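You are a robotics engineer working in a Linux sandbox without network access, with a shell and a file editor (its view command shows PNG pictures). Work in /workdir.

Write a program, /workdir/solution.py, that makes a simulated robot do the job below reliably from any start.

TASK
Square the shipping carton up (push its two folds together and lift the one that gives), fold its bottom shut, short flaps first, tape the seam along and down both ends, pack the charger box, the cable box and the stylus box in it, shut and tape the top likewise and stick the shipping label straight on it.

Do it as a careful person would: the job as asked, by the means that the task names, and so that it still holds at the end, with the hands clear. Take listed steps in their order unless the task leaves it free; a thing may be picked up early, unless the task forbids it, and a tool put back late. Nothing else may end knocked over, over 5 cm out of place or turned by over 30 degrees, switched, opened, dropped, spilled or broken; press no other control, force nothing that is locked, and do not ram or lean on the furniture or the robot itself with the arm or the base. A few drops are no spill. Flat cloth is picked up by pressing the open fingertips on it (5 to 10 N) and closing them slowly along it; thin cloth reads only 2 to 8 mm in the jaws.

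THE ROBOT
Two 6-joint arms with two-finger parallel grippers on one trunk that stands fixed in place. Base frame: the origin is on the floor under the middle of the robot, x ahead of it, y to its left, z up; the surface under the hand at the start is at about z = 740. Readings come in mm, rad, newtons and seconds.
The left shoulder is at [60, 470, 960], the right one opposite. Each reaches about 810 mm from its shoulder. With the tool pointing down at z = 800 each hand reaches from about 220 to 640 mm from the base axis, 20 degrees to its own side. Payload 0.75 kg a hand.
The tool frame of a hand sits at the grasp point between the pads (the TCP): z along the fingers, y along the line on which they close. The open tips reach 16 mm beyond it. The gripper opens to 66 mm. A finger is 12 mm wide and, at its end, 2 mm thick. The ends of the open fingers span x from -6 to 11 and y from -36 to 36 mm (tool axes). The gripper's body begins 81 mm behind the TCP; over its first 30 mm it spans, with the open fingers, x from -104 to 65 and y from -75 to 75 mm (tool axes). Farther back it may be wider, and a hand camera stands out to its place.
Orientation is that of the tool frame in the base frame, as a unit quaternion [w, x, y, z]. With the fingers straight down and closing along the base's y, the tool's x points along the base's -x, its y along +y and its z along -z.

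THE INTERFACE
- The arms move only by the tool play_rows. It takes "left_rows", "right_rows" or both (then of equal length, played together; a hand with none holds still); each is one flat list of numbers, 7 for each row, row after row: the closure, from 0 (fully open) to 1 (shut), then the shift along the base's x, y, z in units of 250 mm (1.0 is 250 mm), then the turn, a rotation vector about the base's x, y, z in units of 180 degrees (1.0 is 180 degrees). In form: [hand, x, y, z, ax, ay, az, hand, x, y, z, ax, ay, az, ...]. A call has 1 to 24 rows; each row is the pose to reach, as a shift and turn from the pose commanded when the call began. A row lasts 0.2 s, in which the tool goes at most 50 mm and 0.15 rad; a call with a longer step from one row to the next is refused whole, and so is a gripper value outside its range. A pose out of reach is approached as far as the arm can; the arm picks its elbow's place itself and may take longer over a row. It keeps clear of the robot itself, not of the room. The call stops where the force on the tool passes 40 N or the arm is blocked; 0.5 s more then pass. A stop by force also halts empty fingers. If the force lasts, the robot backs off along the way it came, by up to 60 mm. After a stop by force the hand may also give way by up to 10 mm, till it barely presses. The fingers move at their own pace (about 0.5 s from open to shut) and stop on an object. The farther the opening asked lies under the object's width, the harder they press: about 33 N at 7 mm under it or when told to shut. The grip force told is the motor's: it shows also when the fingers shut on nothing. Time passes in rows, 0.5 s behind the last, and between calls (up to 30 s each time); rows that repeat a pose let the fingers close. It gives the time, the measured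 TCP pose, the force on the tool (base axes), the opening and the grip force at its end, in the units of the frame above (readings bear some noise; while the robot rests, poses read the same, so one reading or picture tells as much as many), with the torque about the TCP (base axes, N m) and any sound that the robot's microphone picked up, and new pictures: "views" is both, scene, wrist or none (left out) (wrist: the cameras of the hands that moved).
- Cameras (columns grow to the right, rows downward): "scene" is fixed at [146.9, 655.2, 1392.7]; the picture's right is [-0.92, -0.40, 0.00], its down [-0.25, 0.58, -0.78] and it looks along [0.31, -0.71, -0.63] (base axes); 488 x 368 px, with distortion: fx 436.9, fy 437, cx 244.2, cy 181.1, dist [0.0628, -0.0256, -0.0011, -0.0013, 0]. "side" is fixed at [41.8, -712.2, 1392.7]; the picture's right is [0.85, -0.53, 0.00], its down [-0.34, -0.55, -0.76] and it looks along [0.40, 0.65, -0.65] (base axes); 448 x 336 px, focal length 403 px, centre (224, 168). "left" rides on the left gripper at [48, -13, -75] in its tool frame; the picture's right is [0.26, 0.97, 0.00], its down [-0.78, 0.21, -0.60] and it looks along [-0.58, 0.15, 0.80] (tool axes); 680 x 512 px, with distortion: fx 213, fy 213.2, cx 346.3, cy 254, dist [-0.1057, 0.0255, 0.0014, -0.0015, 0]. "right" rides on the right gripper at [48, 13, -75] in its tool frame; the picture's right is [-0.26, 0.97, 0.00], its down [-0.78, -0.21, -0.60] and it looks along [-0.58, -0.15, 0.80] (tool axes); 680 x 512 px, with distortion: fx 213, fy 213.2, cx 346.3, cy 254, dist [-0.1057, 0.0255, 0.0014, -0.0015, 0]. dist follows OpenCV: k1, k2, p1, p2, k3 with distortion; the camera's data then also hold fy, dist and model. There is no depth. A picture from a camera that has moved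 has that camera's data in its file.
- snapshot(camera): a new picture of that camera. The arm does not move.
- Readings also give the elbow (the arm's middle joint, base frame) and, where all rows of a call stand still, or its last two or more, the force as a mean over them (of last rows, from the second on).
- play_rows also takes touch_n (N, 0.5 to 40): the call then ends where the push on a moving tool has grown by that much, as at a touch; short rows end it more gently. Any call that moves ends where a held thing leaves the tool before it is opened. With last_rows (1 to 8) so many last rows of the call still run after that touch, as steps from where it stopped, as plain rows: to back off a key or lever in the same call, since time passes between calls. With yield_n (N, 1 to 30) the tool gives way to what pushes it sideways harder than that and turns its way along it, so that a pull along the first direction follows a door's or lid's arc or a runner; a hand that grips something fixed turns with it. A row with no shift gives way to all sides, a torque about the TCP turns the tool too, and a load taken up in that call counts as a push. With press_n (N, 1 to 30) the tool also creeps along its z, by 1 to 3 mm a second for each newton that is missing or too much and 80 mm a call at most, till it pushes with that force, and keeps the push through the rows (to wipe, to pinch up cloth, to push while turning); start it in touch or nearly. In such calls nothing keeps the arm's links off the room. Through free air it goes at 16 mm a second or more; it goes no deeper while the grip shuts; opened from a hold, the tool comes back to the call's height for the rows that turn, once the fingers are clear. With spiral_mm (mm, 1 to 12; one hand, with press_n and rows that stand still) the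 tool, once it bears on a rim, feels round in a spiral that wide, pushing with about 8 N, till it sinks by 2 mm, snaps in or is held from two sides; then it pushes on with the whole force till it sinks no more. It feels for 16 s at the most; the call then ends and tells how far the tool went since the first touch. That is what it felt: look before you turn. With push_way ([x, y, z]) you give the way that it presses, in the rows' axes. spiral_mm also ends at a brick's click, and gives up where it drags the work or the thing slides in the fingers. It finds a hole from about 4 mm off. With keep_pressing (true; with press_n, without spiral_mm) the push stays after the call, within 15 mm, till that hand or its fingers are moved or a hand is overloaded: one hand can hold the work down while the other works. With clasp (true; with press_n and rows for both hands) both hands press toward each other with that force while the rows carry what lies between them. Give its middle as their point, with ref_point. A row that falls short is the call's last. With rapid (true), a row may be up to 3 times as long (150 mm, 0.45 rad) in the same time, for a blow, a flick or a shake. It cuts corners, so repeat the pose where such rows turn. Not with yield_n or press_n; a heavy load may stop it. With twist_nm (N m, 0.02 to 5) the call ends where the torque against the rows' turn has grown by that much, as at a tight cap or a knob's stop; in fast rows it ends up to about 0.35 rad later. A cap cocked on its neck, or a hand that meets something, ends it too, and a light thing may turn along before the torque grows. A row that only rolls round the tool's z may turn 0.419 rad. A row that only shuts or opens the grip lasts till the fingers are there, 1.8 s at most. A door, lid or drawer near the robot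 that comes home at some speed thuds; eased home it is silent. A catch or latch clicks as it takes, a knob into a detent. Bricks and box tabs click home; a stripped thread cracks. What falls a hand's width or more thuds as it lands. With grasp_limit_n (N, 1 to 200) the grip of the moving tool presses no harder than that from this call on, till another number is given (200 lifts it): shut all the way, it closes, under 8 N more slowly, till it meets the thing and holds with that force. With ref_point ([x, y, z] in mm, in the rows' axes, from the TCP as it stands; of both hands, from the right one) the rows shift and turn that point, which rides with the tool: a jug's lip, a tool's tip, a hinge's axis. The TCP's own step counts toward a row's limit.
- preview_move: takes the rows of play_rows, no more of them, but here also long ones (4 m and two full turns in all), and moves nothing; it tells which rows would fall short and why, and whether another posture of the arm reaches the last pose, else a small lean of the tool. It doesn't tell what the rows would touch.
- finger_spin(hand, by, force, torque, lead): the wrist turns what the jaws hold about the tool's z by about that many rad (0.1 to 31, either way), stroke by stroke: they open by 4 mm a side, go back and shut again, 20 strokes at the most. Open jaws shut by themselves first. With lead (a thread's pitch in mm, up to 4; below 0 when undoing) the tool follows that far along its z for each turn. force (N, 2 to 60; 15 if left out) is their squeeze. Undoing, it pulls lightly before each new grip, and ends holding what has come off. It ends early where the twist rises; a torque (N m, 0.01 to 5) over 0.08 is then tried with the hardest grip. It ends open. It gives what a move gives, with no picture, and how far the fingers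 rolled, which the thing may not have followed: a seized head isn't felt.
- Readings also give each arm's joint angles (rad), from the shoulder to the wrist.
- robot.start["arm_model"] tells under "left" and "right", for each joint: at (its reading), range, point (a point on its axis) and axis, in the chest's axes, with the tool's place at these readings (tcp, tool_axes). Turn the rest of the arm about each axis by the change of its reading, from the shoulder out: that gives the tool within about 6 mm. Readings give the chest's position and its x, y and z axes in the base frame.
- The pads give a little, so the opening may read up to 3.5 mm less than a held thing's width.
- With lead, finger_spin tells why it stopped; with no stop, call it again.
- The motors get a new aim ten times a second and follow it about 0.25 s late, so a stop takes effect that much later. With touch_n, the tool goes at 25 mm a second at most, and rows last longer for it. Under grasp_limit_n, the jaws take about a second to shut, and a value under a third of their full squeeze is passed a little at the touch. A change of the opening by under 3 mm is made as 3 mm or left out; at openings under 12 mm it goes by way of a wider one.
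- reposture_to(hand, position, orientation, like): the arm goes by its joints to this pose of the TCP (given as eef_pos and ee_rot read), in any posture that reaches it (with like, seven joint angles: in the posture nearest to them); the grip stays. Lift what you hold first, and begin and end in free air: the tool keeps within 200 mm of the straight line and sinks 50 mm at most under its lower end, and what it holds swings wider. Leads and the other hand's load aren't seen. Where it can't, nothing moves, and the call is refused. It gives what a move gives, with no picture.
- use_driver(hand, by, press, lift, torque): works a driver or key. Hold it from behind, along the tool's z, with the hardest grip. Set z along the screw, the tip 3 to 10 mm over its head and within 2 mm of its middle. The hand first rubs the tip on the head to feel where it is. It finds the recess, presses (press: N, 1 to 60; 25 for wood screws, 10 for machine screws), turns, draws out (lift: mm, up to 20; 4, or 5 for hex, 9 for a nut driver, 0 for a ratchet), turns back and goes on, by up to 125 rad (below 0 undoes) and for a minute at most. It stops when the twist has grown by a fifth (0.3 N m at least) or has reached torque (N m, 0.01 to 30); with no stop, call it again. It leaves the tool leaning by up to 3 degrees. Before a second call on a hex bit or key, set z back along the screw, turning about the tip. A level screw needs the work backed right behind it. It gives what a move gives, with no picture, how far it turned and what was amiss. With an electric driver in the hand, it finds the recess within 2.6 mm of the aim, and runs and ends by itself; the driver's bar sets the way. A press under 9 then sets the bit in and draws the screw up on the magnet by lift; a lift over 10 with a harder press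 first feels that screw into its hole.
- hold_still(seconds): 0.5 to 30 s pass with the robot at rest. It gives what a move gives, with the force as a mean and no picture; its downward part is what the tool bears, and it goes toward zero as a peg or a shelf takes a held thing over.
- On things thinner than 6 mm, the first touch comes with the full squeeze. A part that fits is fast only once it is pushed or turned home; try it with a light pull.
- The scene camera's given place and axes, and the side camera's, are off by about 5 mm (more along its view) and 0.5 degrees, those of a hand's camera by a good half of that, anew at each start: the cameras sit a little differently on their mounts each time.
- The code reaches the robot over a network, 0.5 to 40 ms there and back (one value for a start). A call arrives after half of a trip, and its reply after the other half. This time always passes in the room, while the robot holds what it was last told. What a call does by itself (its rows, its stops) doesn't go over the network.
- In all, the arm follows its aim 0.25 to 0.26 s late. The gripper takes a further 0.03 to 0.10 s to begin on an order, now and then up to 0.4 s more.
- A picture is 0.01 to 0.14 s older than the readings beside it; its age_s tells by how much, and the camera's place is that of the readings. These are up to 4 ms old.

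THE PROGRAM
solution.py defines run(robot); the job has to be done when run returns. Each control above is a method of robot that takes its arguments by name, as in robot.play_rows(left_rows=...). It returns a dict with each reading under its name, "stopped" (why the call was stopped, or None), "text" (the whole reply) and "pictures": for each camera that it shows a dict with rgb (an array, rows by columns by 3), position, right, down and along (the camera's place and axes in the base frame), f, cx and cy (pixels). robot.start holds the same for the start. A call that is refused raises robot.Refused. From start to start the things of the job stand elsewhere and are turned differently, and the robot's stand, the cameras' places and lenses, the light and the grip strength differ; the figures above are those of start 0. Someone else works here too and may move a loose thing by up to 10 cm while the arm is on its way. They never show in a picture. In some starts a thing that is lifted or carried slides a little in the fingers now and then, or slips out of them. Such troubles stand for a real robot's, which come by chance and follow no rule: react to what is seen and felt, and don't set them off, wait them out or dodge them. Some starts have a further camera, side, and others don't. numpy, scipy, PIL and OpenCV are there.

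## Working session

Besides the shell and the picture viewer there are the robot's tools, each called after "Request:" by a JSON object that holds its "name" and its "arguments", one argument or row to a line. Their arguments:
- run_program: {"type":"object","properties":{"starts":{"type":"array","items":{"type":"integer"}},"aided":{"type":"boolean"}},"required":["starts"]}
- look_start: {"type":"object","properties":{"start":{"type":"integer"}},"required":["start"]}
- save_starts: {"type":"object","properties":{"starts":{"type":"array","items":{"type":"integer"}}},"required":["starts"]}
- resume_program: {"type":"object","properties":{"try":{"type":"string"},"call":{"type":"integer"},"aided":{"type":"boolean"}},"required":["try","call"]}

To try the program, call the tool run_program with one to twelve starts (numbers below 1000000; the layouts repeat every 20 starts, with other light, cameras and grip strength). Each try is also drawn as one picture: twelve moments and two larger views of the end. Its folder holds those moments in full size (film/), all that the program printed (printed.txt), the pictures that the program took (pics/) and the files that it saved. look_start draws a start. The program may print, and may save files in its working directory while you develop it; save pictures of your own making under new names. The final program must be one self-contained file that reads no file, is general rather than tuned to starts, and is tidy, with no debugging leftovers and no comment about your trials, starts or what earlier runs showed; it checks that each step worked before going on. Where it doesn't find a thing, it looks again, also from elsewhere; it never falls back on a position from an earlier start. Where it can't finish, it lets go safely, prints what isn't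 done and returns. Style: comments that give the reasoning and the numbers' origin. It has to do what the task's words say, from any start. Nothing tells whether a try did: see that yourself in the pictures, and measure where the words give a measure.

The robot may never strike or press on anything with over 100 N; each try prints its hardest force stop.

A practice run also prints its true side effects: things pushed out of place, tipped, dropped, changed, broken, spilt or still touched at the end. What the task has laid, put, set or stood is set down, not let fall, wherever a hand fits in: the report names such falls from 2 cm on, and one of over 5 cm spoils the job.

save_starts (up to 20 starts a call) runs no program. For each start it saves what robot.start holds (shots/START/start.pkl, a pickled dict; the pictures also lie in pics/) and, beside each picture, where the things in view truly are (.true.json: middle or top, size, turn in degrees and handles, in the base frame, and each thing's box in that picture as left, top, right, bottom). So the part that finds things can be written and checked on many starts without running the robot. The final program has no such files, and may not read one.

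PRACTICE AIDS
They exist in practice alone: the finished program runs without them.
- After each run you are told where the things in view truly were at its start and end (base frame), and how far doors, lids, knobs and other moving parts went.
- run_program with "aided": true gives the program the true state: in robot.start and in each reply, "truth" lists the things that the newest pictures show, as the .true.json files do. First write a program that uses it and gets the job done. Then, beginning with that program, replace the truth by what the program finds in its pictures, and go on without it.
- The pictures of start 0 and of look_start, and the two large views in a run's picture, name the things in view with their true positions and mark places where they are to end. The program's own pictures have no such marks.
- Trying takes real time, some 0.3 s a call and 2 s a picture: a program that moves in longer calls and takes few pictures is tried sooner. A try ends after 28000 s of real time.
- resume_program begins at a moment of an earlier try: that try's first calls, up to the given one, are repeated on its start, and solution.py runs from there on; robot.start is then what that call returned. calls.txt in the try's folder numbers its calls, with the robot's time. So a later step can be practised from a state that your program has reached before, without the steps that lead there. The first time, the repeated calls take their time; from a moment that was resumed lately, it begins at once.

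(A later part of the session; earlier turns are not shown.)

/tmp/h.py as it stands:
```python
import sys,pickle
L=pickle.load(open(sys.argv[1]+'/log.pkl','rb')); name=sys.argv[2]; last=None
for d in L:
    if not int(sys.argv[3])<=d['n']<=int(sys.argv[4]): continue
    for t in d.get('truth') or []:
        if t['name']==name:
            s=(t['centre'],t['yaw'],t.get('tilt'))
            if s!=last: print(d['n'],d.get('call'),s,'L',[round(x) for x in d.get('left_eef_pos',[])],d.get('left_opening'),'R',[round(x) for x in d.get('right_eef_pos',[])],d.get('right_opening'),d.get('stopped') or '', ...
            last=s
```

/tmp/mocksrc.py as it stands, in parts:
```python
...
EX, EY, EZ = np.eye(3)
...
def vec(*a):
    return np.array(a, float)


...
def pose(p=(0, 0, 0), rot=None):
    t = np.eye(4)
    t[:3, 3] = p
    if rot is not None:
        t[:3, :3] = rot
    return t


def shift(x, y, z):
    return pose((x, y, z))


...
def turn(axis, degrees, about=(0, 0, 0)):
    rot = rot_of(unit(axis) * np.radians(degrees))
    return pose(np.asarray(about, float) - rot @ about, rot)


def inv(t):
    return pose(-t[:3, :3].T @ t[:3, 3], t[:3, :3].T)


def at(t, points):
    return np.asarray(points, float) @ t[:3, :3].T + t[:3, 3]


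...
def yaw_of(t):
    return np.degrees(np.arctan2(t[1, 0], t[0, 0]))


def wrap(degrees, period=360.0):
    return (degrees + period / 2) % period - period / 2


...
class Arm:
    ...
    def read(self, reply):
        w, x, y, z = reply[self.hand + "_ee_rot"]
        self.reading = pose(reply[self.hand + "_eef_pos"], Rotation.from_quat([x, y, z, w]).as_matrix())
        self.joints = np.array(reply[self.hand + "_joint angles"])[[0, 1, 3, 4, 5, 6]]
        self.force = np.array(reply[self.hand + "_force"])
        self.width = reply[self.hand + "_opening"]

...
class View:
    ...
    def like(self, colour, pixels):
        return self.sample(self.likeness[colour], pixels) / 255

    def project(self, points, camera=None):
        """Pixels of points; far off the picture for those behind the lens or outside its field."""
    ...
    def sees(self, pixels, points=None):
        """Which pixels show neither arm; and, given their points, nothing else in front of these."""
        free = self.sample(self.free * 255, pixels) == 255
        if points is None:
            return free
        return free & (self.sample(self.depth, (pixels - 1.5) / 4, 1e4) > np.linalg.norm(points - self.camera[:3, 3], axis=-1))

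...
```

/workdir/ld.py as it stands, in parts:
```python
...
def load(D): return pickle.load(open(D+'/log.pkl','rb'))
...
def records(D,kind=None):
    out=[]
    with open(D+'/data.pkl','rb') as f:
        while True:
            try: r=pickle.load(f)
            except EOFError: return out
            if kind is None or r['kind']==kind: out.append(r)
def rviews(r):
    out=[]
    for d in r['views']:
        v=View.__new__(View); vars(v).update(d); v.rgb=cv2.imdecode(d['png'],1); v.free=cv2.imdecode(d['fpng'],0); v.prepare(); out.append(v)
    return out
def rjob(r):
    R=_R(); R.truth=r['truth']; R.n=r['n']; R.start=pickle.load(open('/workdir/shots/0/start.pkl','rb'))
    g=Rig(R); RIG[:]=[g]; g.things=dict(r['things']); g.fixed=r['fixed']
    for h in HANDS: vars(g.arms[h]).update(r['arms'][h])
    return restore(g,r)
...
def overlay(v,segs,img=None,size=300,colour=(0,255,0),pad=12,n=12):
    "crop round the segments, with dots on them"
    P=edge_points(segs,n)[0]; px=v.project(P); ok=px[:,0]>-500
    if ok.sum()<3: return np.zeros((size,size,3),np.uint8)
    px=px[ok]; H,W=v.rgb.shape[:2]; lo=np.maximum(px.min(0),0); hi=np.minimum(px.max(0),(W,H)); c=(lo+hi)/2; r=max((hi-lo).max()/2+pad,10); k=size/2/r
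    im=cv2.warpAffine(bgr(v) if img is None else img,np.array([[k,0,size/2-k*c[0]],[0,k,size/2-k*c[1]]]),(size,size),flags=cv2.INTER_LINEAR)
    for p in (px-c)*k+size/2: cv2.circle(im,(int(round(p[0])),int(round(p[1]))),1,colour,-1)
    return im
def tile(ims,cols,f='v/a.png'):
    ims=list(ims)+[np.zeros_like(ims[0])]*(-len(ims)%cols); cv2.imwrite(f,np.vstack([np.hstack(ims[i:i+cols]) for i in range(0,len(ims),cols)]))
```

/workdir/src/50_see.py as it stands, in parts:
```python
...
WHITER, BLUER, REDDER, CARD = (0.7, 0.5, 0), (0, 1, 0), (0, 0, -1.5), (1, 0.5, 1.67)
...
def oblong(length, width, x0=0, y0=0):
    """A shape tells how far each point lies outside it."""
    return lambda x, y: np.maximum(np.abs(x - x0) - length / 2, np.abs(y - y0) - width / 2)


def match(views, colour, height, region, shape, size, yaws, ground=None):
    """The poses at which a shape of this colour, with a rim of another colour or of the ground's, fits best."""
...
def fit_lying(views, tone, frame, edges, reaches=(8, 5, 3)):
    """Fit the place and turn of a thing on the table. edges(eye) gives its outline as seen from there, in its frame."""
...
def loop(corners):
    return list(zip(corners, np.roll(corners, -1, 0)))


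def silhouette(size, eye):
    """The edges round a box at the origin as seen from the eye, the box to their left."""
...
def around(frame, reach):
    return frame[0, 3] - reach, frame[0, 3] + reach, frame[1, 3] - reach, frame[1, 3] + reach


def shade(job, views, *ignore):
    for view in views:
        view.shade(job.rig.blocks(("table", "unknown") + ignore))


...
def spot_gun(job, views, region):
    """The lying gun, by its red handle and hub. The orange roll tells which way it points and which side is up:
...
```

```bash
cd /workdir && grep -n "== 4" -A135 runs/102_start72/out.txt | cut -c1-190 | grep -v "steer\|hold share"; python3 /tmp/h.py runs/102_start72 "red tape gun" 340 520
```

```text
87:== 4 taping the bottom
88-   carton share 0.83
89-#275 sight_carton [ 381. -213.  866.] y6 err [ 0 -4  0  0  0 -1] skew -3 (-3) [52 94 52 95] ([51 94 52 95])
90-   gaps [-165 -155 -145 -135 -125 -115 -105  -95  -85  -75  -65  -55  -45  -35  -25  -15   -5    5   15   25   35   45   55   65   75   85   95  105  115  125  135  145  155  165]
91-   approach right 0 of 2 gap 134 [-0.5  0.2  1.9 -0.   1.  -0.8]
92-   gun share 0.78
93-#282 sight_gun err -9 -6 -0.2
94-   gun share 0.88
95-#287 sight_gun err -10 -5 -0.8
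97-#299 sight_hold lean 39.2 (39.8) handle [ 9.  1. 11.] roller err [-2. -5. -2.]
99-#305 sight_hold lean 53.6 (53.4) handle [ 9.  1. 11.] roller err [-1. -5. -6.]
100-   carton share 0.82
101-#310 sight_carton [ 381. -214.  866.] y6 err [ 0 -5  0  0  0 -1] skew -2 (-3) [51 92 52 97] ([51 94 52 95])
102-   approach left 1 of 4 gap 134 [1.  0.7 1.  0.5 0.8 2.4]
103-#317 (20, 45, 36) roller [ 7. 15. 37.] phi 35 lean 0 play -0 e [ 4.  1. -6.] C [ 381. -209.] 7 
105-#319 sight_hold lean 53.1 (53.9) handle [10.  1. 11.] roller err [-2. -4. -1.]
108-#321 sight_hold lean 53.1 (53.4) handle [10.  1. 11.] roller err [-2. -5. -3.]
111-#323 sight_hold lean 53.1 (53.7) handle [ 9.  1. 11.] roller err [-2. -4. -2.]
114-#325 sight_hold lean 53.1 (53.8) handle [10.  0. 11.] roller err [-3. -6. -1.]
116-#326 (20, -4, 36) roller [ 7. 33. 11.] phi 40 lean 0 play 1 e [3. 1. 8.] C [ 381. -209.] 7 rip
117-#327 (-109, -4, 10) roller [  7. -89.  12.] phi 15 lean 1 play 2 e [ 0.  2. 13.] C [ 381. -209.] 7 rip, rip, rip
119-#328 sight_hold lean 53.0 (53.7) handle [ 9.  1. 11.] roller err [-1. -5. -1.]
120-#329 (-115, -4, 10) roller [   7. -103.   11.] phi 13 lean 1 play 2 e [ 0.  3. 14.] C [ 381. -209.] 7 
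121-#331 (-139, 4, 78) roller [  -3. -142.   -9.] phi 75 lean -1 play -0 e [-1.  1. -2.] C [ 381. -209.] 7 
123-#333 sight_hold lean 53.0 (53.7) handle [10.  1. 11.] roller err [-5. -2. -2.]
126-#335 sight_hold lean 53.1 (53.4) handle [10.  1. 11.] roller err [-4. -1. -4.]
129-#337 sight_hold lean 53.1 (54.0) handle [10.  1. 11.] roller err [-5. -2. -2.]
132-#339 sight_hold lean 53.1 (53.6) handle [10.  1. 11.] roller err [-5. -2. -4.]
134-#340 (-112, 0, 78) roller [   4. -127.  -20.] phi 77 lean 1 play -2 e [ 2. -4. -3.] C [ 381. -205.] 7 rip
135-#341 (-108, 0, 78) roller [   4. -126.  -22.] phi 77 lean 2 play -2 e [ 1. -5. -2.] C [ 382. -204.] 8 
136-#342 (-106, -46, 78) roller [  -0. -125.  -60.] phi 75 lean 3 play -2 e [ 3. -4. -1.] C [ 384. -200.] 9 rip
137-#343 (-243, -45, 40) roller [ -15. -259.  -55.] phi 38 lean 0 play -2 e [ 1. -1. -6.] C [ 384. -200.] 9 snap
138-#344 (-223, 60, 20) roller [ -11. -241.   54.] phi 18 lean -0 play -2 e [ 4. -1. -5.] C [ 384. -200.] 9 
139-  #347 STOP stopped in row 17 (right hand): the held thing left the tool; the commanded pose is now the measured one
140-Trouble with taping the bottom: a move was stopped (stopped in row 17 (right hand): the held thing left the tool; the commanded pose is now the measured one).
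141-#347 TROUBLE Failed('a move was stopped (stopped in row 17 (right hand): the held thing left the tool; the commanded pose is now the measured one)') work_at:2650 tape:2362 lay_strip:2307
142-#347  l[ 314  371 1112] e[0 0 0] F[3 0 3] w66 r[ 506 -627 1024] e[0 0 0] F[ 3 -3  1] w0 C [ 307 -209  866] y-81 t90 wall 87?,87 b:94?,94,90?,90 t:0?,0,1?,1?
143-   gun share 0.27
144-   gun share 0.17
145-   gun share 0.25
146-   carton share 0.80
147-#409 sight_carton [ 384. -204.  866.] y9 err [ 0 -4  0  0  0 -1] skew -2 (-3) [90 90 90 90] ([90 94 90 95])
148-   carton share 0.78
149-#415 sight_carton [ 384. -204.  866.] y9 err [ 0 -4  0  0  0  0] skew -3 (-3) [90 90 90 90] ([90 94 90 95])
150-   gaps [ 45  55  65  75  85  95 105 115 125 135 145 155 165]
151-   approach left 0 of 4 gap 99 [ 1.3  0.7  1.  -0.5  1.   0.8]
152-   approach right 1 of 4 gap 84 [ 0.4  0.4  1.2  0.1  1.5 -0.5]
153-#427 spun l e[ 2 -1 -2] F[-12  17   0] r e[ 1 -1  0] F[11  2  0] C [ 383 -210  866] [  0   0 -87] skew -3 [[90, 94, 90, 95], [0, 0, 1, 0]] mf9
154-   carton share 0.74
155-#434 sight_carton [ 383. -215.  866.] y93 err [  0  -4   0   0   0 178] skew -3 (-3) [90 90 90 90] ([90 94 90 95])
156-   gaps [-165 -155 -145 -135 -125 -115 -105  -95  -85  -75  -65  -55  -45]
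157-   approach left 1 of 4 gap 88 [ 1.4  0.8  0.7 -0.5  1.2 -0.8]
158-   approach right 1 of 4 gap 127 [ 0.4  0.6  1.1  0.1  1.5 -0.5]
159-#446 spun l e[ 0  0 -2] F[-9 15  2] r e[0 0 0] F[12  1 -1] C [ 375 -210  866] [   0    0 -168] skew -3 [[90, 94, 90, 95], [1, 0, 1, 0]] mf9
160-   carton share 0.81
161-#453 sight_carton [ 375. -214.  866.] y12 err [  0  -4   0   0   0 178] skew -2 (-3) [90 90 90 90] ([90 94 90 95])
162-   gaps [-165 -155 -145 -135 -125 -115 -105  -95  -85  -75  -65  -55  -45]
163-   gun share 0.25
164-   gun share 0.06
165-   gun share 0.23
166-Trouble with taping the bottom: the tape gun is not found.
167-#507 TROUBLE Failed('the tape gun is not found') work_at:2650 tape:2362 lay_strip:2295 take_gun:2148 g:2803 seek_gun:1399 seek:1306
168-#507  l[ 314  369 1114] e[-1  0 -2] F[ 8 -3  4] w0 r[ 306 -385 1114] e[-3 -1  1] F[5 0 1] w66 C [ 451 -197  866] y102 t90 wall 87,87 b:93,94,90,90 t:0,0?,0,0
169-   gun share 0.24
170-   gun share 0.15
171-   gun share 0.20
172-   carton share 0.78
173-#567 sight_carton [ 375. -214.  866.] y12 err [  0  -4   0   0   0 179] skew -3 (-3) [90 90 90 90] ([90 94 90 95])
174-   carton share 0.78
175-#571 sight_carton [ 375. -214.  866.] y12 err [  0  -4   0   0   0 179] skew -3 (-3) [90 90 90 90] ([90 94 90 95])
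176-   gaps [-165 -155 -145 -135 -125 -115 -105  -95  -85  -75  -65  -55  -45]
177-   gun share 0.25
178-   gun share 0.12
179-   gun share 0.20
180-Trouble with taping the bottom: the tape gun is not found.
181-#624 TROUBLE Failed('the tape gun is not found') work_at:2650 tape:2362 lay_strip:2295 take_gun:2148 g:2803 seek_gun:1399 seek:1306
182-#624  l[ 315  370 1114] e[-1  0 -1] F[ 8 -4  5] w14 r[ 308 -383 1111] e[-1  0 -2] F[5 2 0] w66 C [ 451 -197  866] y102 t90 wall 87,87 b:93,94,90,90 t:0,0?,0,0
183-   gun share 0.28
184-   gun share 0.18
185-   gun share 0.24
186-   carton share 0.79
187-#684 sight_carton [ 375. -214.  866.] y12 err [  0  -4   0   0   0 179] skew -3 (-3) [90 90 90 90] ([90 94 90 95])
188-   carton share 0.79
189-#688 sight_carton [ 375. -214.  866.] y12 err [  0  -4   0   0   0 179] skew -3 (-3) [90 90 90 90] ([90 94 90 95])
190-   gaps [-165 -155 -145 -135 -125 -115 -105  -95  -85  -75  -65  -55  -45]
191-   gun share 0.24
192-   gun share 0.17
193-   gun share 0.20
194-Trouble with taping the bottom: the tape gun is not found.
195-#741 TROUBLE Failed('the tape gun is not found') work_at:2650 tape:2362 lay_strip:2295 take_gun:2148 g:2803 seek_gun:1399 seek:1306
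196-#741  l[ 313  370 1113] e[-2  0 -2] F[ 7 -4  4] w28 r[ 305 -385 1113] e[-4 -1  0] F[5 1 0] w66 C [ 451 -197  866] y102 t90 wall 87,87 b:93,94,90,90 t:0,0?,0,0
197-   gun share 0.28
198-   gun share 0.17
199-   gun share 0.28
200-   carton share 0.80
201-#801 sight_carton [ 375. -214.  866.] y12 err [  0  -4   0   0   0 178] skew -2 (-3) [90 90 90 90] ([90 94 90 95])
202-   carton share 0.81
203-#805 sight_carton [ 375. -214.  866.] y12 err [  0  -4   0   0   0 179] skew -3 (-3) [90 90 90 90] ([90 94 90 95])
204-   gaps [-165 -155 -145 -135 -125 -115 -105  -95  -85  -75  -65  -55  -45]
205-   gun share 0.10
206-   gun share 0.16
207-   gun share 0.23
208-Trouble with taping the bottom: the tape gun is not found.
209-#858 TROUBLE Failed('the tape gun is not found') work_at:2650 tape:2362 lay_strip:2295 take_gun:2148 g:2803 seek_gun:1399 seek:1306
210-#858  l[ 314  370 1114] e[-1  0 -1] F[10 -4  6] w42 r[ 308 -384 1113] e[-1  0  1] F[4 2 0] w66 C [ 451 -197  866] y102 t90 wall 87,87 b:93,94,90,90 t:0,0?,0,0
211-   gun share 0.26
212-   gun share 0.16
213-   gun share 0.20
214-   carton share 0.78
215-#918 sight_carton [ 375. -214.  866.] y12 err [  0  -4   0   0   0 179] skew -3 (-3) [90 90 90 90] ([90 94 90 95])
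216-   carton share 0.79
217-#922 sight_carton [ 375. -214.  866.] y12 err [  0  -4   0   0   0 179] skew -2 (-3) [90 90 90 90] ([90 94 90 95])
218-   gaps [-165 -155 -145 -135 -125 -115 -105  -95  -85  -75  -65  -55  -45]
219-   gun share 0.29
220-   gun share 0.17
221-   gun share 0.22
222-Trouble with taping the bottom: the tape gun is not found.
340 play_rows ([414.0, -453.0, 990.0], 96.0, 89) L [362, -123, 924] 66.0 R [419, -543, 994] 21.7  rip
341 play_rows ([414.0, -450.0, 990.0], 96.0, 89) L [363, -123, 924] 66.0 R [418, -541, 996] 21.8  
342 play_rows ([415.0, -447.0, 945.0], 96.0, 89) L [362, -123, 923] 66.0 R [419, -537, 950] 21.8  rip
343 play_rows ([419.0, -506.0, 1006.0], 98.0, 91) L [362, -123, 923] 66.0 R [423, -576, 1065] 21.8  snap
344 play_rows ([413.0, -436.0, 1123.0], 99.0, 91) L [362, -123, 923] 66.0 R [414, -481, 1203] 21.8  
345 play_rows ([414.0, -436.0, 1124.0], 99.0, 91) L [360, -116, 981] 66.0 R [414, -481, 1204] 21.8  
346 play_rows ([414.0, -436.0, 1126.0], 98.0, 90) L [311, 379, 1112] 66.0 R [414, -481, 1206] 21.8  
347 play_rows ([498.0, -564.0, 789.0], -85.0, 90) L [310, 380, 1111] 66.0 R [509, -623, 1025] 0.0 stopped in row 17 (right hand): the held thing left the tool; the commanded pose is now the measured one 
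```

```bash
cd /workdir && cat > /tmp/g72.py <<'E'
import sys; sys.path.insert(0,'/workdir')
exec(open('/workdir/ld.py').read())
D='/workdir/runs/102_start72'
r=[r for r in records(D,'seek_gun')][0]; print(r['n'],len(r['views']),r['truth']['red tape gun'])
pickle.dump(r,open('/tmp/g72.pkl','wb'))
c=np.array(r['truth']['red tape gun']['centre']); ims=[]
for v in rviews(r):
    p=v.project(c[None])[0]; H,W=v.rgb.shape[:2]
    if 0<p[0]<W and 0<p[1]<H and v.sees(p[None])[0]:
        ims.append(overlay(v,[(c+(-130,-130,0),c+(130,130,0)),(c+(-130,130,0),c+(130,-130,0))],size=440,n=2))
tile(ims[:8],4,'/tmp/a.png')
E
python3 /tmp/g72.py; sed -n 176,230p src/50_see.py; grep -l "gun is not found" runs/0[89]*/out.txt runs/10*/out.txt
```

```text
403 24 {'name': 'red tape gun', 'centre': [498.0, -564.0, 789.0], 'size': [307.0, 125.0, 58.0], 'yaw': -85.0, 'tilt': 90, 'foot_top_z': [676.0, 903.0], 'handles': [[490.0, -471.0, 772.0]], 'n': 392}
def spot_gun(job, views, region):
    """The lying gun, by its red handle and hub. The orange roll tells which way it points and which side is up:
    after a fall its plate may be on top, and then covers the hub and half of the roll."""
    middle = vec(-90.5, -17.5, 0)

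    def circle(radius, angles, z):
        return [(38 + radius * np.cos(a), 10 + radius * np.sin(a), z) for a in np.radians(angles)]

    def fit(bar, yaw, up):
        frame = moved(bar, (4 * up - 18) * EZ) @ turn(EZ, yaw) @ turn(EX, 90 - 90 * up) @ pose(-middle)
        hub = loop(circle(37, range(0, 360, 20), 26)) * (up > 0)
        frame, share = surest(fit_lying(views, REDDER, frame @ shift(along, 0, 0), lambda eye: hub + [
            edge + middle for edge in silhouette((125, 21, 28), eye - middle)]) for along in (0, -12, 12))
        ring = at(frame, circle(46, range(0, 360, 15) if up > 0 else range(30, 151, 10), 26 * up))
        orange = [view.like("orange", pixels)[view.sees(pixels, ring)] for view in views for pixels in [view.project(ring)]]
        return frame, share * min(np.concatenate(orange).sum() / (sum(map(len, orange)) + 2) / 0.5, 1)

    shade(job, views, "gun")
    gun, share = surest(fit(bar, yaw, up) for bar in match(views, "red", 43, region, oblong(125, 23), 80, range(0, 180, 4))
                        for yaw in (0, 180) for up in (1, -1))
    print('   gun share %.2f' % share)
    if share > 0.35:
        job.put_gun(gun)
    return share > 0.35


BOX_COLOURS = {"stylus box": "black", "cable box": "blue", "charger box": "white"}


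def spot_box(job, views, region, box, sizes):
    """The box on the table in this region, lying in one of the ways that the sizes tell; the first is likeliest."""
    def fits(size):
        for frame in match(views, BOX_COLOURS[box.name], size[2], region, oblong(*size[:2]), size[0] / 2 + 24,
                           range(0, 180, 4), "brown"):
            frame, share = fit_lying(views, BLUER, moved(frame, -size[2] / 2 * EZ), lambda eye: silhouette(size, eye))
            yield (frame, size), share * (1 if size == sizes[0] else 0.85)

    shade(job, views, box.name)
    found, share = surest(fit for size in sizes for fit in fits(size))
    print('   %s share %.2f' % (box.name, share))
    if share < 0.25:
        return False
    frame, box.size = found
    job.put(box, frame if box.frame is None or frame[:3, 0] @ box.frame[:3, 0] > 0 else frame @ turn(EZ, 180))
    return True
runs/090_start2/out.txt
runs/093_start23/out.txt
runs/102_start72/out.txt
```

View /tmp/a.png

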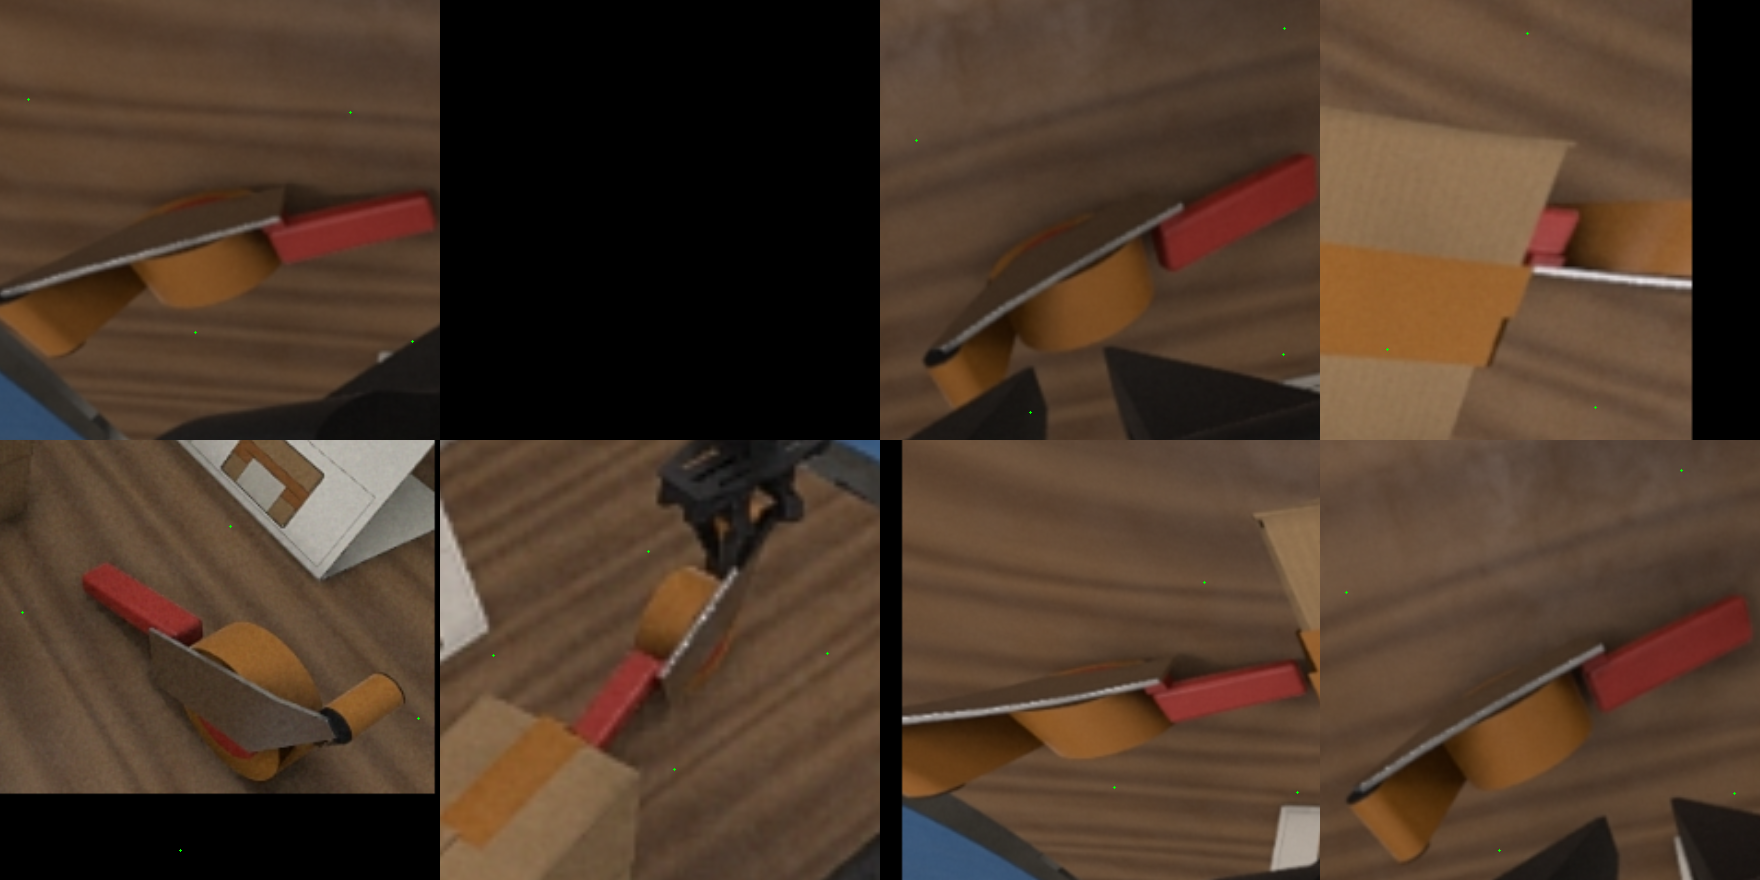

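```bash
cd /workdir && cat > /tmp/gall.py <<'E'
import sys; sys.path.insert(0,'/workdir')
exec(open('/workdir/ld.py').read())
out=[]; odd=[]
for D in sorted(glob.glob('/workdir/runs/09[0-9]_*')+glob.glob('/workdir/runs/10*')):
    if not os.path.exists(D+'/data.pkl'): continue
    k=0; seen=set()
    for r in records(D):
        t=r['truth'].get('red tape gun')
        if not t: continue
        r['D']=D[14:]
        if r['kind']=='seek_gun' and (key:=(tuple(t['centre']),t['tilt'])) not in seen:
            seen.add(key); print(r['D'],r['n'],len(r['views']),t['centre'],t['yaw'],t['tilt'],t['handles']); odd.append(r)
        if r['kind']=='sight_gun' and k<3 and D[14:17] in('100','101','102','094'): k+=1; out.append(r)
pickle.dump((odd,out),open('/tmp/grec.pkl','wb')); print(len(out))
E
python3 /tmp/gall.py; sed -n 1,94p src/30_view.py | grep -n "def \|COLOURS" ; sed -n 100,112p src/50_see.py; grep -n "def tipped" -A8 src/10_geom.py
```

```text
093_start23 406 8 [410.0, -696.0, 767.0] -150.0 176 [[500.0, -666.0, 761.0]]
093_start23 519 24 [527.0, -636.0, 789.0] -50.0 90 [[466.0, -565.0, 772.0]]
093_start24 1569 8 [425.0, -638.0, 769.0] 31.0 0 [[355.0, -701.0, 769.0]]
100_start53 426 8 [472.0, -627.0, 769.0] 27.0 0 [[397.0, -685.0, 769.0]]
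102_start72 403 24 [498.0, -564.0, 789.0] -85.0 90 [[490.0, -471.0, 772.0]]
71
8:COLOURS = {name: np.float32(numbers) for name, numbers in {
17:    def __init__(self, picture):
27:    def prepare(self):
33:    def log(self):
38:    def tones(self):
47:    def likeness(self):
50:                for name, (middle, spread) in COLOURS.items()}
55:    def grain(self):
61:    def support(self, points, tangents):
67:    def like(self, colour, pixels):
70:    def project(self, points, camera=None):
84:    def rays(self, pixels):
91:    def on_plane(self, pixels, height):
    """The edges round a box at the origin as seen from the eye, the box to their left."""
    edges = set()
    for k, s in itertools.product(range(3), (-1, 1)):
        if s * eye[k] > size[k] / 2:
            face = [tuple(np.roll((s, u, s * v), k)) for u, v in ((1, 1), (-1, 1), (-1, -1), (1, -1))]
            edges |= set(zip(face, face[1:] + face[:1]))
    return [np.multiply(edge, size) / 2 for edge in sorted(edges) if edge[::-1] not in edges]


def around(frame, reach):
    return frame[0, 3] - reach, frame[0, 3] + reach, frame[1, 3] - reach, frame[1, 3] + reach


119:def tipped(p, heading, dip, roll=0, tip=(4, 0, 16)):
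120-    """Tool pose that has its point tip at p; at roll 0 the jaws are level and the camera is underneath."""
121-    return pose(p) @ turn(EZ, heading) @ turn(EY, dip) @ pose(rot=TOOL_AXES) @ turn(EZ, roll) @ pose(-vec(*tip))
122-
123-
124-def shoulder(hand):
125-    return vec(60, -470 * SIDE[hand], 960)
126-
127-
```

```bash
cd /workdir && python3 - <<'E'
from ed import *
s=open('src/50_see.py').read()
a=s.index('def spot_gun'); b=s.index("    print('   gun share")
s=s[:a]+'''def spot_gun(job, views, region):
    """The gun, by its red handle and hub. The orange roll tells which way it points and which side is up: after a fall
    it may lie on its back, where the plate covers the hub and half of the roll, or stand on either edge."""
    middle = vec(-90.5, -17.5, 0)

    def circle(radius, angles, z):
        return [(38 + radius * np.cos(a), 10 + radius * np.sin(a), z) for a in np.radians(angles)]

    # For each way to rest: the gun's pose over the table, points where orange shows from above, and how likely it is.
    rests = [(shift(0, 0, 29), circle(46, range(0, 360, 15), 26), 1),
             (shift(0, 0, 21) @ turn(EX, 180), circle(46, range(30, 151, 10), -26), 1),
             (shift(0, 0, 49) @ turn(EY, -21) @ turn(EX, -90), circle(52, range(-130, -29, 10), 5), 0.8),
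             (shift(0, 0, 46) @ turn(EY, -7) @ turn(EX, 90), circle(52, range(30, 151, 10), 5), 0.8)]

    def fit(bar, rest, ring, weight):
        def edges(eye):
            eye = at(inv(rest), eye)
            hub = loop(circle(37, range(0, 360, 20), 26)) * bool(eye[2] > 60)
            return at(rest, hub + [edge + middle for edge in silhouette((125, 21, 28), eye - middle)])

        foot = bar @ pose(-at(rest, middle) * (1, 1, 0) - 43 * EZ)
        foot, share = surest(fit_lying(views, REDDER, foot @ shift(along, 0, 0), edges) for along in (0, -12, 12))
        ring = at(foot @ rest, ring)
        orange = [view.like("orange", pixels)[view.sees(pixels, ring)] for view in views for pixels in [view.project(ring)]]
        return foot @ rest, weight * share * min(np.concatenate(orange).sum() / (sum(map(len, orange)) + 2) / 0.5, 1)

    shade(job, views, "gun")
    bars = match(views, "red", 43, region, oblong(125, 23), 80, range(0, 180, 4))
    gun, share = surest(fit(bar @ turn(EZ, yaw), *rest) for bar in bars for yaw in (0, 180) for rest in rests)
'''+s[b:]
open('src/50_see.py','w').write(s)
E
cat > /tmp/gtest.py <<'E'
import sys,time; sys.path.insert(0,'/workdir')
exec(open('/workdir/ld.py').read())
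odd,out=pickle.load(open('/tmp/grec.pkl','rb'))
_s=surest; LOG=[]
def surest(f):
    f=list(f); LOG[:]=[f]; return _s(f)
def test(r,V,region):
    job=rjob(r); t0=time.time()
    with contextlib.redirect_stdout(None): ok=spot_gun(job,V,region(job))
    f=LOG[0]; best=[max([x[1] for x in f[k::4]],default=0) for k in range(4)]
    t=r['truth']['red tape gun']; G=job.gun
    print(r['D'],r['n'],ok,np.round(best,2),'tilt',t['tilt'],'err',(G[:3,3]-t['centre']).round(),'%.0f'%wrap(yaw_of(G)-t['yaw']),'%.1fs'%(time.time()-t0))
for r in odd:
    V=rviews(r)
    for k in range(0,len(V),8): test(r,V[k:k+8],table_top)
for r in out: test(r,rviews(r)[:1],lambda job: around(job.gun,200))
E
python3 /tmp/gtest.py
```

```text
093_start23 406 True [0.  0.6 0.  0. ] tilt 176 err [-9. -6. -6.] 0 1.6s
093_start23 519 False [0.1 0.  0.1 0.2] tilt 90 err [-126.  -66.  -28.] -100 2.6s
093_start23 519 True [0.1 0.  0.2 0.4] tilt 90 err [-1.  1. -3.] 2 1.6s
093_start23 519 False [0.1 0.  0.2 0.2] tilt 90 err [-126.  -66.  -28.] -100 2.7s
093_start24 1569 True [0.5 0.  0.1 0.1] tilt 0 err [3. 3. 0.] 1 1.5s
100_start53 426 True [0.8 0.  0.1 0. ] tilt 0 err [-0. -1.  0.] 1 1.5s
102_start72 403 True [0.1 0.3 0.5 0.2] tilt 90 err [ 0. -7.  0.] 1 2.1s
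102_start72 403 True [0.1 0.2 0.6 0.1] tilt 90 err [ 1. -8.  0.] 2 2.1s
102_start72 403 True [0.1 0.2 0.4 0.1] tilt 90 err [10. -4.  0.] 5 2.7s
094_start24 283 True [0.8 0.1 0.2 0.4] tilt 0 err [-2. -0.  0.] 1 0.3s
094_start24 287 True [0.8 0.1 0.1 0.1] tilt 0 err [1. 2. 0.] 0 0.3s
094_start24 342 True [0.8 0.1 0.2 0.3] tilt 0 err [5. 2. 0.] 0 0.3s
094_start36 287 True [0.8 0.  0.2 0.4] tilt 0 err [-1.  1.  0.] 1 0.3s
094_start36 290 True [0.9 0.  0.  0.1] tilt 0 err [1. 2. 0.] 1 0.3s
094_start36 341 True [0.9 0.  0.2 0.4] tilt 0 err [3. 2. 0.] 1 0.3s
094_start37 330 True [0.8 0.1 0.1 0.1] tilt 0 err [-5. -1.  0.] 0 0.3s
094_start37 333 True [0.9 0.1 0.1 0.1] tilt 0 err [-8. -1.  0.] 0 0.3s
094_start37 384 True [0.8 0.2 0.2 0.4] tilt 0 err [-3. -1.  0.] 1 0.3s
094_start38 284 True [0.8 0.  0.1 0.1] tilt 0 err [-8. -1.  0.] 0 0.3s
094_start38 287 True [0.9 0.  0.1 0.1] tilt 0 err [-10.  -1.   0.] 0 0.3s
094_start38 344 True [0.8 0.  0.2 0.1] tilt 0 err [-8. -1.  0.] 0 0.3s
100_start39 309 True [0.8 0.  0.2 0.4] tilt 0 err [-12.  -3.   0.] -0 0.3s
100_start39 314 True [0.8 0.  0.1 0.1] tilt 0 err [-14.  -2.   0.] 0 0.3s
100_start39 365 True [0.8 0.  0.2 0.5] tilt 0 err [-13.  -2.   0.] 0 0.3s
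100_start45 297 True [0.8 0.2 0.2 0.3] tilt 0 err [-11.  -8.   0.] -1 0.3s
100_start45 301 True [0.8 0.1 0.1 0.2] tilt 0 err [-12.  -8.   0.] -0 0.3s
100_start45 356 True [0.8 0.2 0.2 0.2] tilt 0 err [-11.  -8.   0.] -1 0.3s
100_start47 317 True [0.7 0.  0.2 0.4] tilt 0 err [-2.  5.  0.] 0 0.3s
100_start47 319 True [0.8 0.  0.1 0.1] tilt 0 err [-5.  6.  0.] 0 0.3s
100_start47 376 True [0.7 0.  0.2 0.4] tilt 0 err [-0.  5.  0.] -0 0.3s
100_start48 300 True [0.8 0.2 0.1 0.2] tilt 0 err [-2. -4.  0.] -0 0.3s
100_start48 305 True [0.8 0.1 0.1 0.1] tilt 0 err [-3. -5.  0.] -0 0.3s
100_start48 360 True [0.8 0.2 0.2 0.3] tilt 0 err [-1. -5.  0.] -0 0.3s
100_start51 304 True [0.8 0.  0.1 0.2] tilt 0 err [-10.  -0.   0.] 0 0.3s
100_start51 307 True [0.9 0.  0.1 0.1] tilt 0 err [-11.  -1.   0.] 1 0.3s
100_start51 367 True [0.8 0.  0.1 0.2] tilt 0 err [-9.  0.  0.] -0 0.3s
100_start53 278 True [0.8 0.1 0.1 0.1] tilt 0 err [-5. -1.  0.] 0 0.3s
100_start53 280 True [0.8 0.  0.1 0.1] tilt 0 err [-6. -1.  0.] 0 0.3s
100_start53 338 True [0.8 0.1 0.2 0.5] tilt 0 err [-4. -0.  0.] 1 0.3s
100_start55 312 True [0.8 0.2 0.3 0.4] tilt 0 err [-8. -2.  0.] -0 0.3s
100_start55 317 True [0.8 0.1 0.1 0.2] tilt 0 err [-10.  -2.   0.] 0 0.3s
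100_start55 369 True [0.8 0.2 0.3 0.4] tilt 0 err [-8. -2.  0.] -0 0.3s
101_start60 271 True [0.8 0.  0.1 0.1] tilt 0 err [ 1. -5.  0.] -1 0.3s
101_start60 274 True [0.9 0.  0.1 0.1] tilt 0 err [-0. -5.  0.] -1 0.3s
101_start60 329 True [0.8 0.  0.2 0.4] tilt 0 err [ 1. -5.  0.] -0 0.3s
101_start61 275 True [0.8 0.1 0.2 0.2] tilt 0 err [-11.   1.   0.] -0 0.3s
101_start61 280 True [0.8 0.  0.1 0.1] tilt 0 err [-11.   1.   0.] -0 0.3s
101_start61 335 True [0.8 0.1 0.2 0.4] tilt 0 err [-8.  1.  0.] 1 0.3s
101_start62 338 True [0.8 0.1 0.1 0.1] tilt 0 err [-0. -1.  0.] 0 0.3s
101_start62 340 True [0.9 0.1 0.1 0.1] tilt 0 err [-1. -1.  0.] -0 0.3s
101_start62 392 True [0.8 0.2 0.3 0.4] tilt 0 err [ 1. -1.  0.] 0 0.3s
101_start63 349 True [0.8 0.1 0.2 0.4] tilt 0 err [-7. -4.  0.] 1 0.3s
101_start63 351 True [0.8 0.  0.1 0.1] tilt 0 err [-12.  -6.   0.] 1 0.3s
101_start63 406 True [0.8 0.1 0.2 0.4] tilt 0 err [-5. -3.  0.] 0 0.3s
101_start66 292 True [0.8 0.1 0.1 0.2] tilt 0 err [-0.  7.  0.] 1 0.3s
101_start66 296 True [0.8 0.1 0.1 0.1] tilt 0 err [-0.  7.  0.] 1 0.3s
101_start66 358 True [0.8 0.1 0.2 0.4] tilt 0 err [1. 8. 0.] 1 0.3s
101_start69 294 True [0.8 0.1 0.2 0.3] tilt 0 err [-12.  -3.   0.] -1 0.3s
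101_start69 299 True [0.8 0.  0.1 0.1] tilt 0 err [-13.  -4.   0.] -1 0.3s
101_start69 348 True [0.8 0.1 0.2 0.4] tilt 0 err [-10.  -2.   0.] -1 0.3s
102_start64 298 True [0.8 0.1 0.2 0.2] tilt 0 err [1. 3. 0.] 0 0.3s
102_start64 302 True [0.8 0.1 0.1 0.1] tilt 0 err [2. 3. 0.] 0 0.3s
102_start64 359 True [0.8 0.1 0.3 0.5] tilt 0 err [3. 2. 0.] -0 0.3s
102_start66 318 True [0.8 0.1 0.1 0.1] tilt 0 err [-0.  7.  0.] 1 0.3s
102_start66 320 True [0.8 0.1 0.  0.2] tilt 0 err [-3.  7.  0.] 1 0.3s
102_start66 379 True [0.8 0.1 0.2 0.2] tilt 0 err [3. 7. 0.] 1 0.3s
102_start70 470 True [0.8 0.  0.1 0.2] tilt 0 err [ 3. -1.  0.] 0 0.3s
102_start70 473 True [0.9 0.  0.1 0.1] tilt 0 err [ 3. -1.  0.] 0 0.3s
102_start70 525 True [0.8 0.  0.2 0.4] tilt 0 err [ 4. -1.  0.] 1 0.3s
102_start72 282 True [0.8 0.1 0.3 0.4] tilt 0 err [-8. -5.  0.] -0 0.3s
102_start72 287 True [0.9 0.  0.1 0.1] tilt 0 err [-9. -5.  0.] -1 0.3s
102_start74 266 True [0.8 0.  0.2 0.4] tilt 0 err [-1.  0.  0.] 0 0.3s
102_start74 268 True [0.8 0.  0.1 0.2] tilt 0 err [-2. -0.  0.] 0 0.3s
102_start74 321 True [0.8 0.  0.3 0.4] tilt 0 err [-1.  0.  0.] 0 0.3s
102_start76 306 True [0.8 0.  0.2 0.4] tilt 0 err [0. 4. 0.] 1 0.3s
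102_start76 308 True [0.7 0.  0.1 0.2] tilt 0 err [3. 3. 0.] 1 0.3s
102_start76 364 True [0.7 0.  0.2 0.2] tilt 0 err [2. 3. 0.] 2 0.3s
102_start77 281 True [0.8 0.1 0.1 0.1] tilt 0 err [-4. -4.  0.] 0 0.3s
102_start77 286 True [0.9 0.1 0.1 0.1] tilt 0 err [-5. -4.  0.] 0 0.3s
102_start77 337 True [0.8 0.1 0.2 0.4] tilt 0 err [-3. -3.  0.] 0 0.3s
```

```bash
cd /workdir && ls && wc -l src/*.py && cat go clean.py
```

```text
cal1.pkl
cal1.py
cal2.py
clean.py
dev.py
ed.py
exp
go
gt.py
hist.py
lay.py
layouts.pkl
ld.py
mk.sh
mk20
mkstate.py
mock.py
mont.py
o
oo
ot
pics
pv
runs
shots
solution.py
src
st14.pkl
start0
sv.py
tr.py
v
   170 src/10_geom.py
   339 src/20_motion.py
   215 src/30_view.py
   140 src/40_calibrate.py
    79 src/45_carton.py
   229 src/50_see.py
    76 src/55_see_carton.py
    45 src/56_see_held.py
   169 src/58_sight.py
   185 src/60_boxes.py
   450 src/70_form.py
   278 src/80_tape.py
   105 src/85_label.py
   193 src/90_run.py
  2673 total
#!/bin/bash
# go LAST [state.pkl] : build the pipeline (steps < LAST) with the logging harness (real perception)
cd /workdir
{ cat src/*.py exp/h.py exp/go.py exp/chk.py $MORE; echo "LAST=$1"; python3 -c "
import sys
print('STATE=',repr(open(sys.argv[1],'rb').read()) if len(sys.argv)>1 else None)" $2; } > solution.py
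python3 -m py_compile solution.py && rm -rf __pycache__
"build the production file from src/ without the logging"
import glob,re,ast,sys
s=''.join(open(f).read() for f in sorted(glob.glob('/workdir/src/*.py')))
DBG=r'''(?:print\(['"]   |print\('site'|print\(len\(views\)|st\(|cs\(|watch_gun\(|watch_label\()'''
out=[]
for l in s.split('\n'):
    if re.match(r'\s*'+DBG,l): continue
    out.append(re.sub(r'; '+DBG+'.*$','',l))
s='\n'.join(out).lstrip('\n'); ast.parse(s)
open(sys.argv[1] if len(sys.argv)>1 else '/workdir/solution.py','w').write(s)
print(len(out),'lines; prints:',[l.strip()[:60] for l in out if 'print(' in l],'long:',sum(len(l)>130 for l in out))
```

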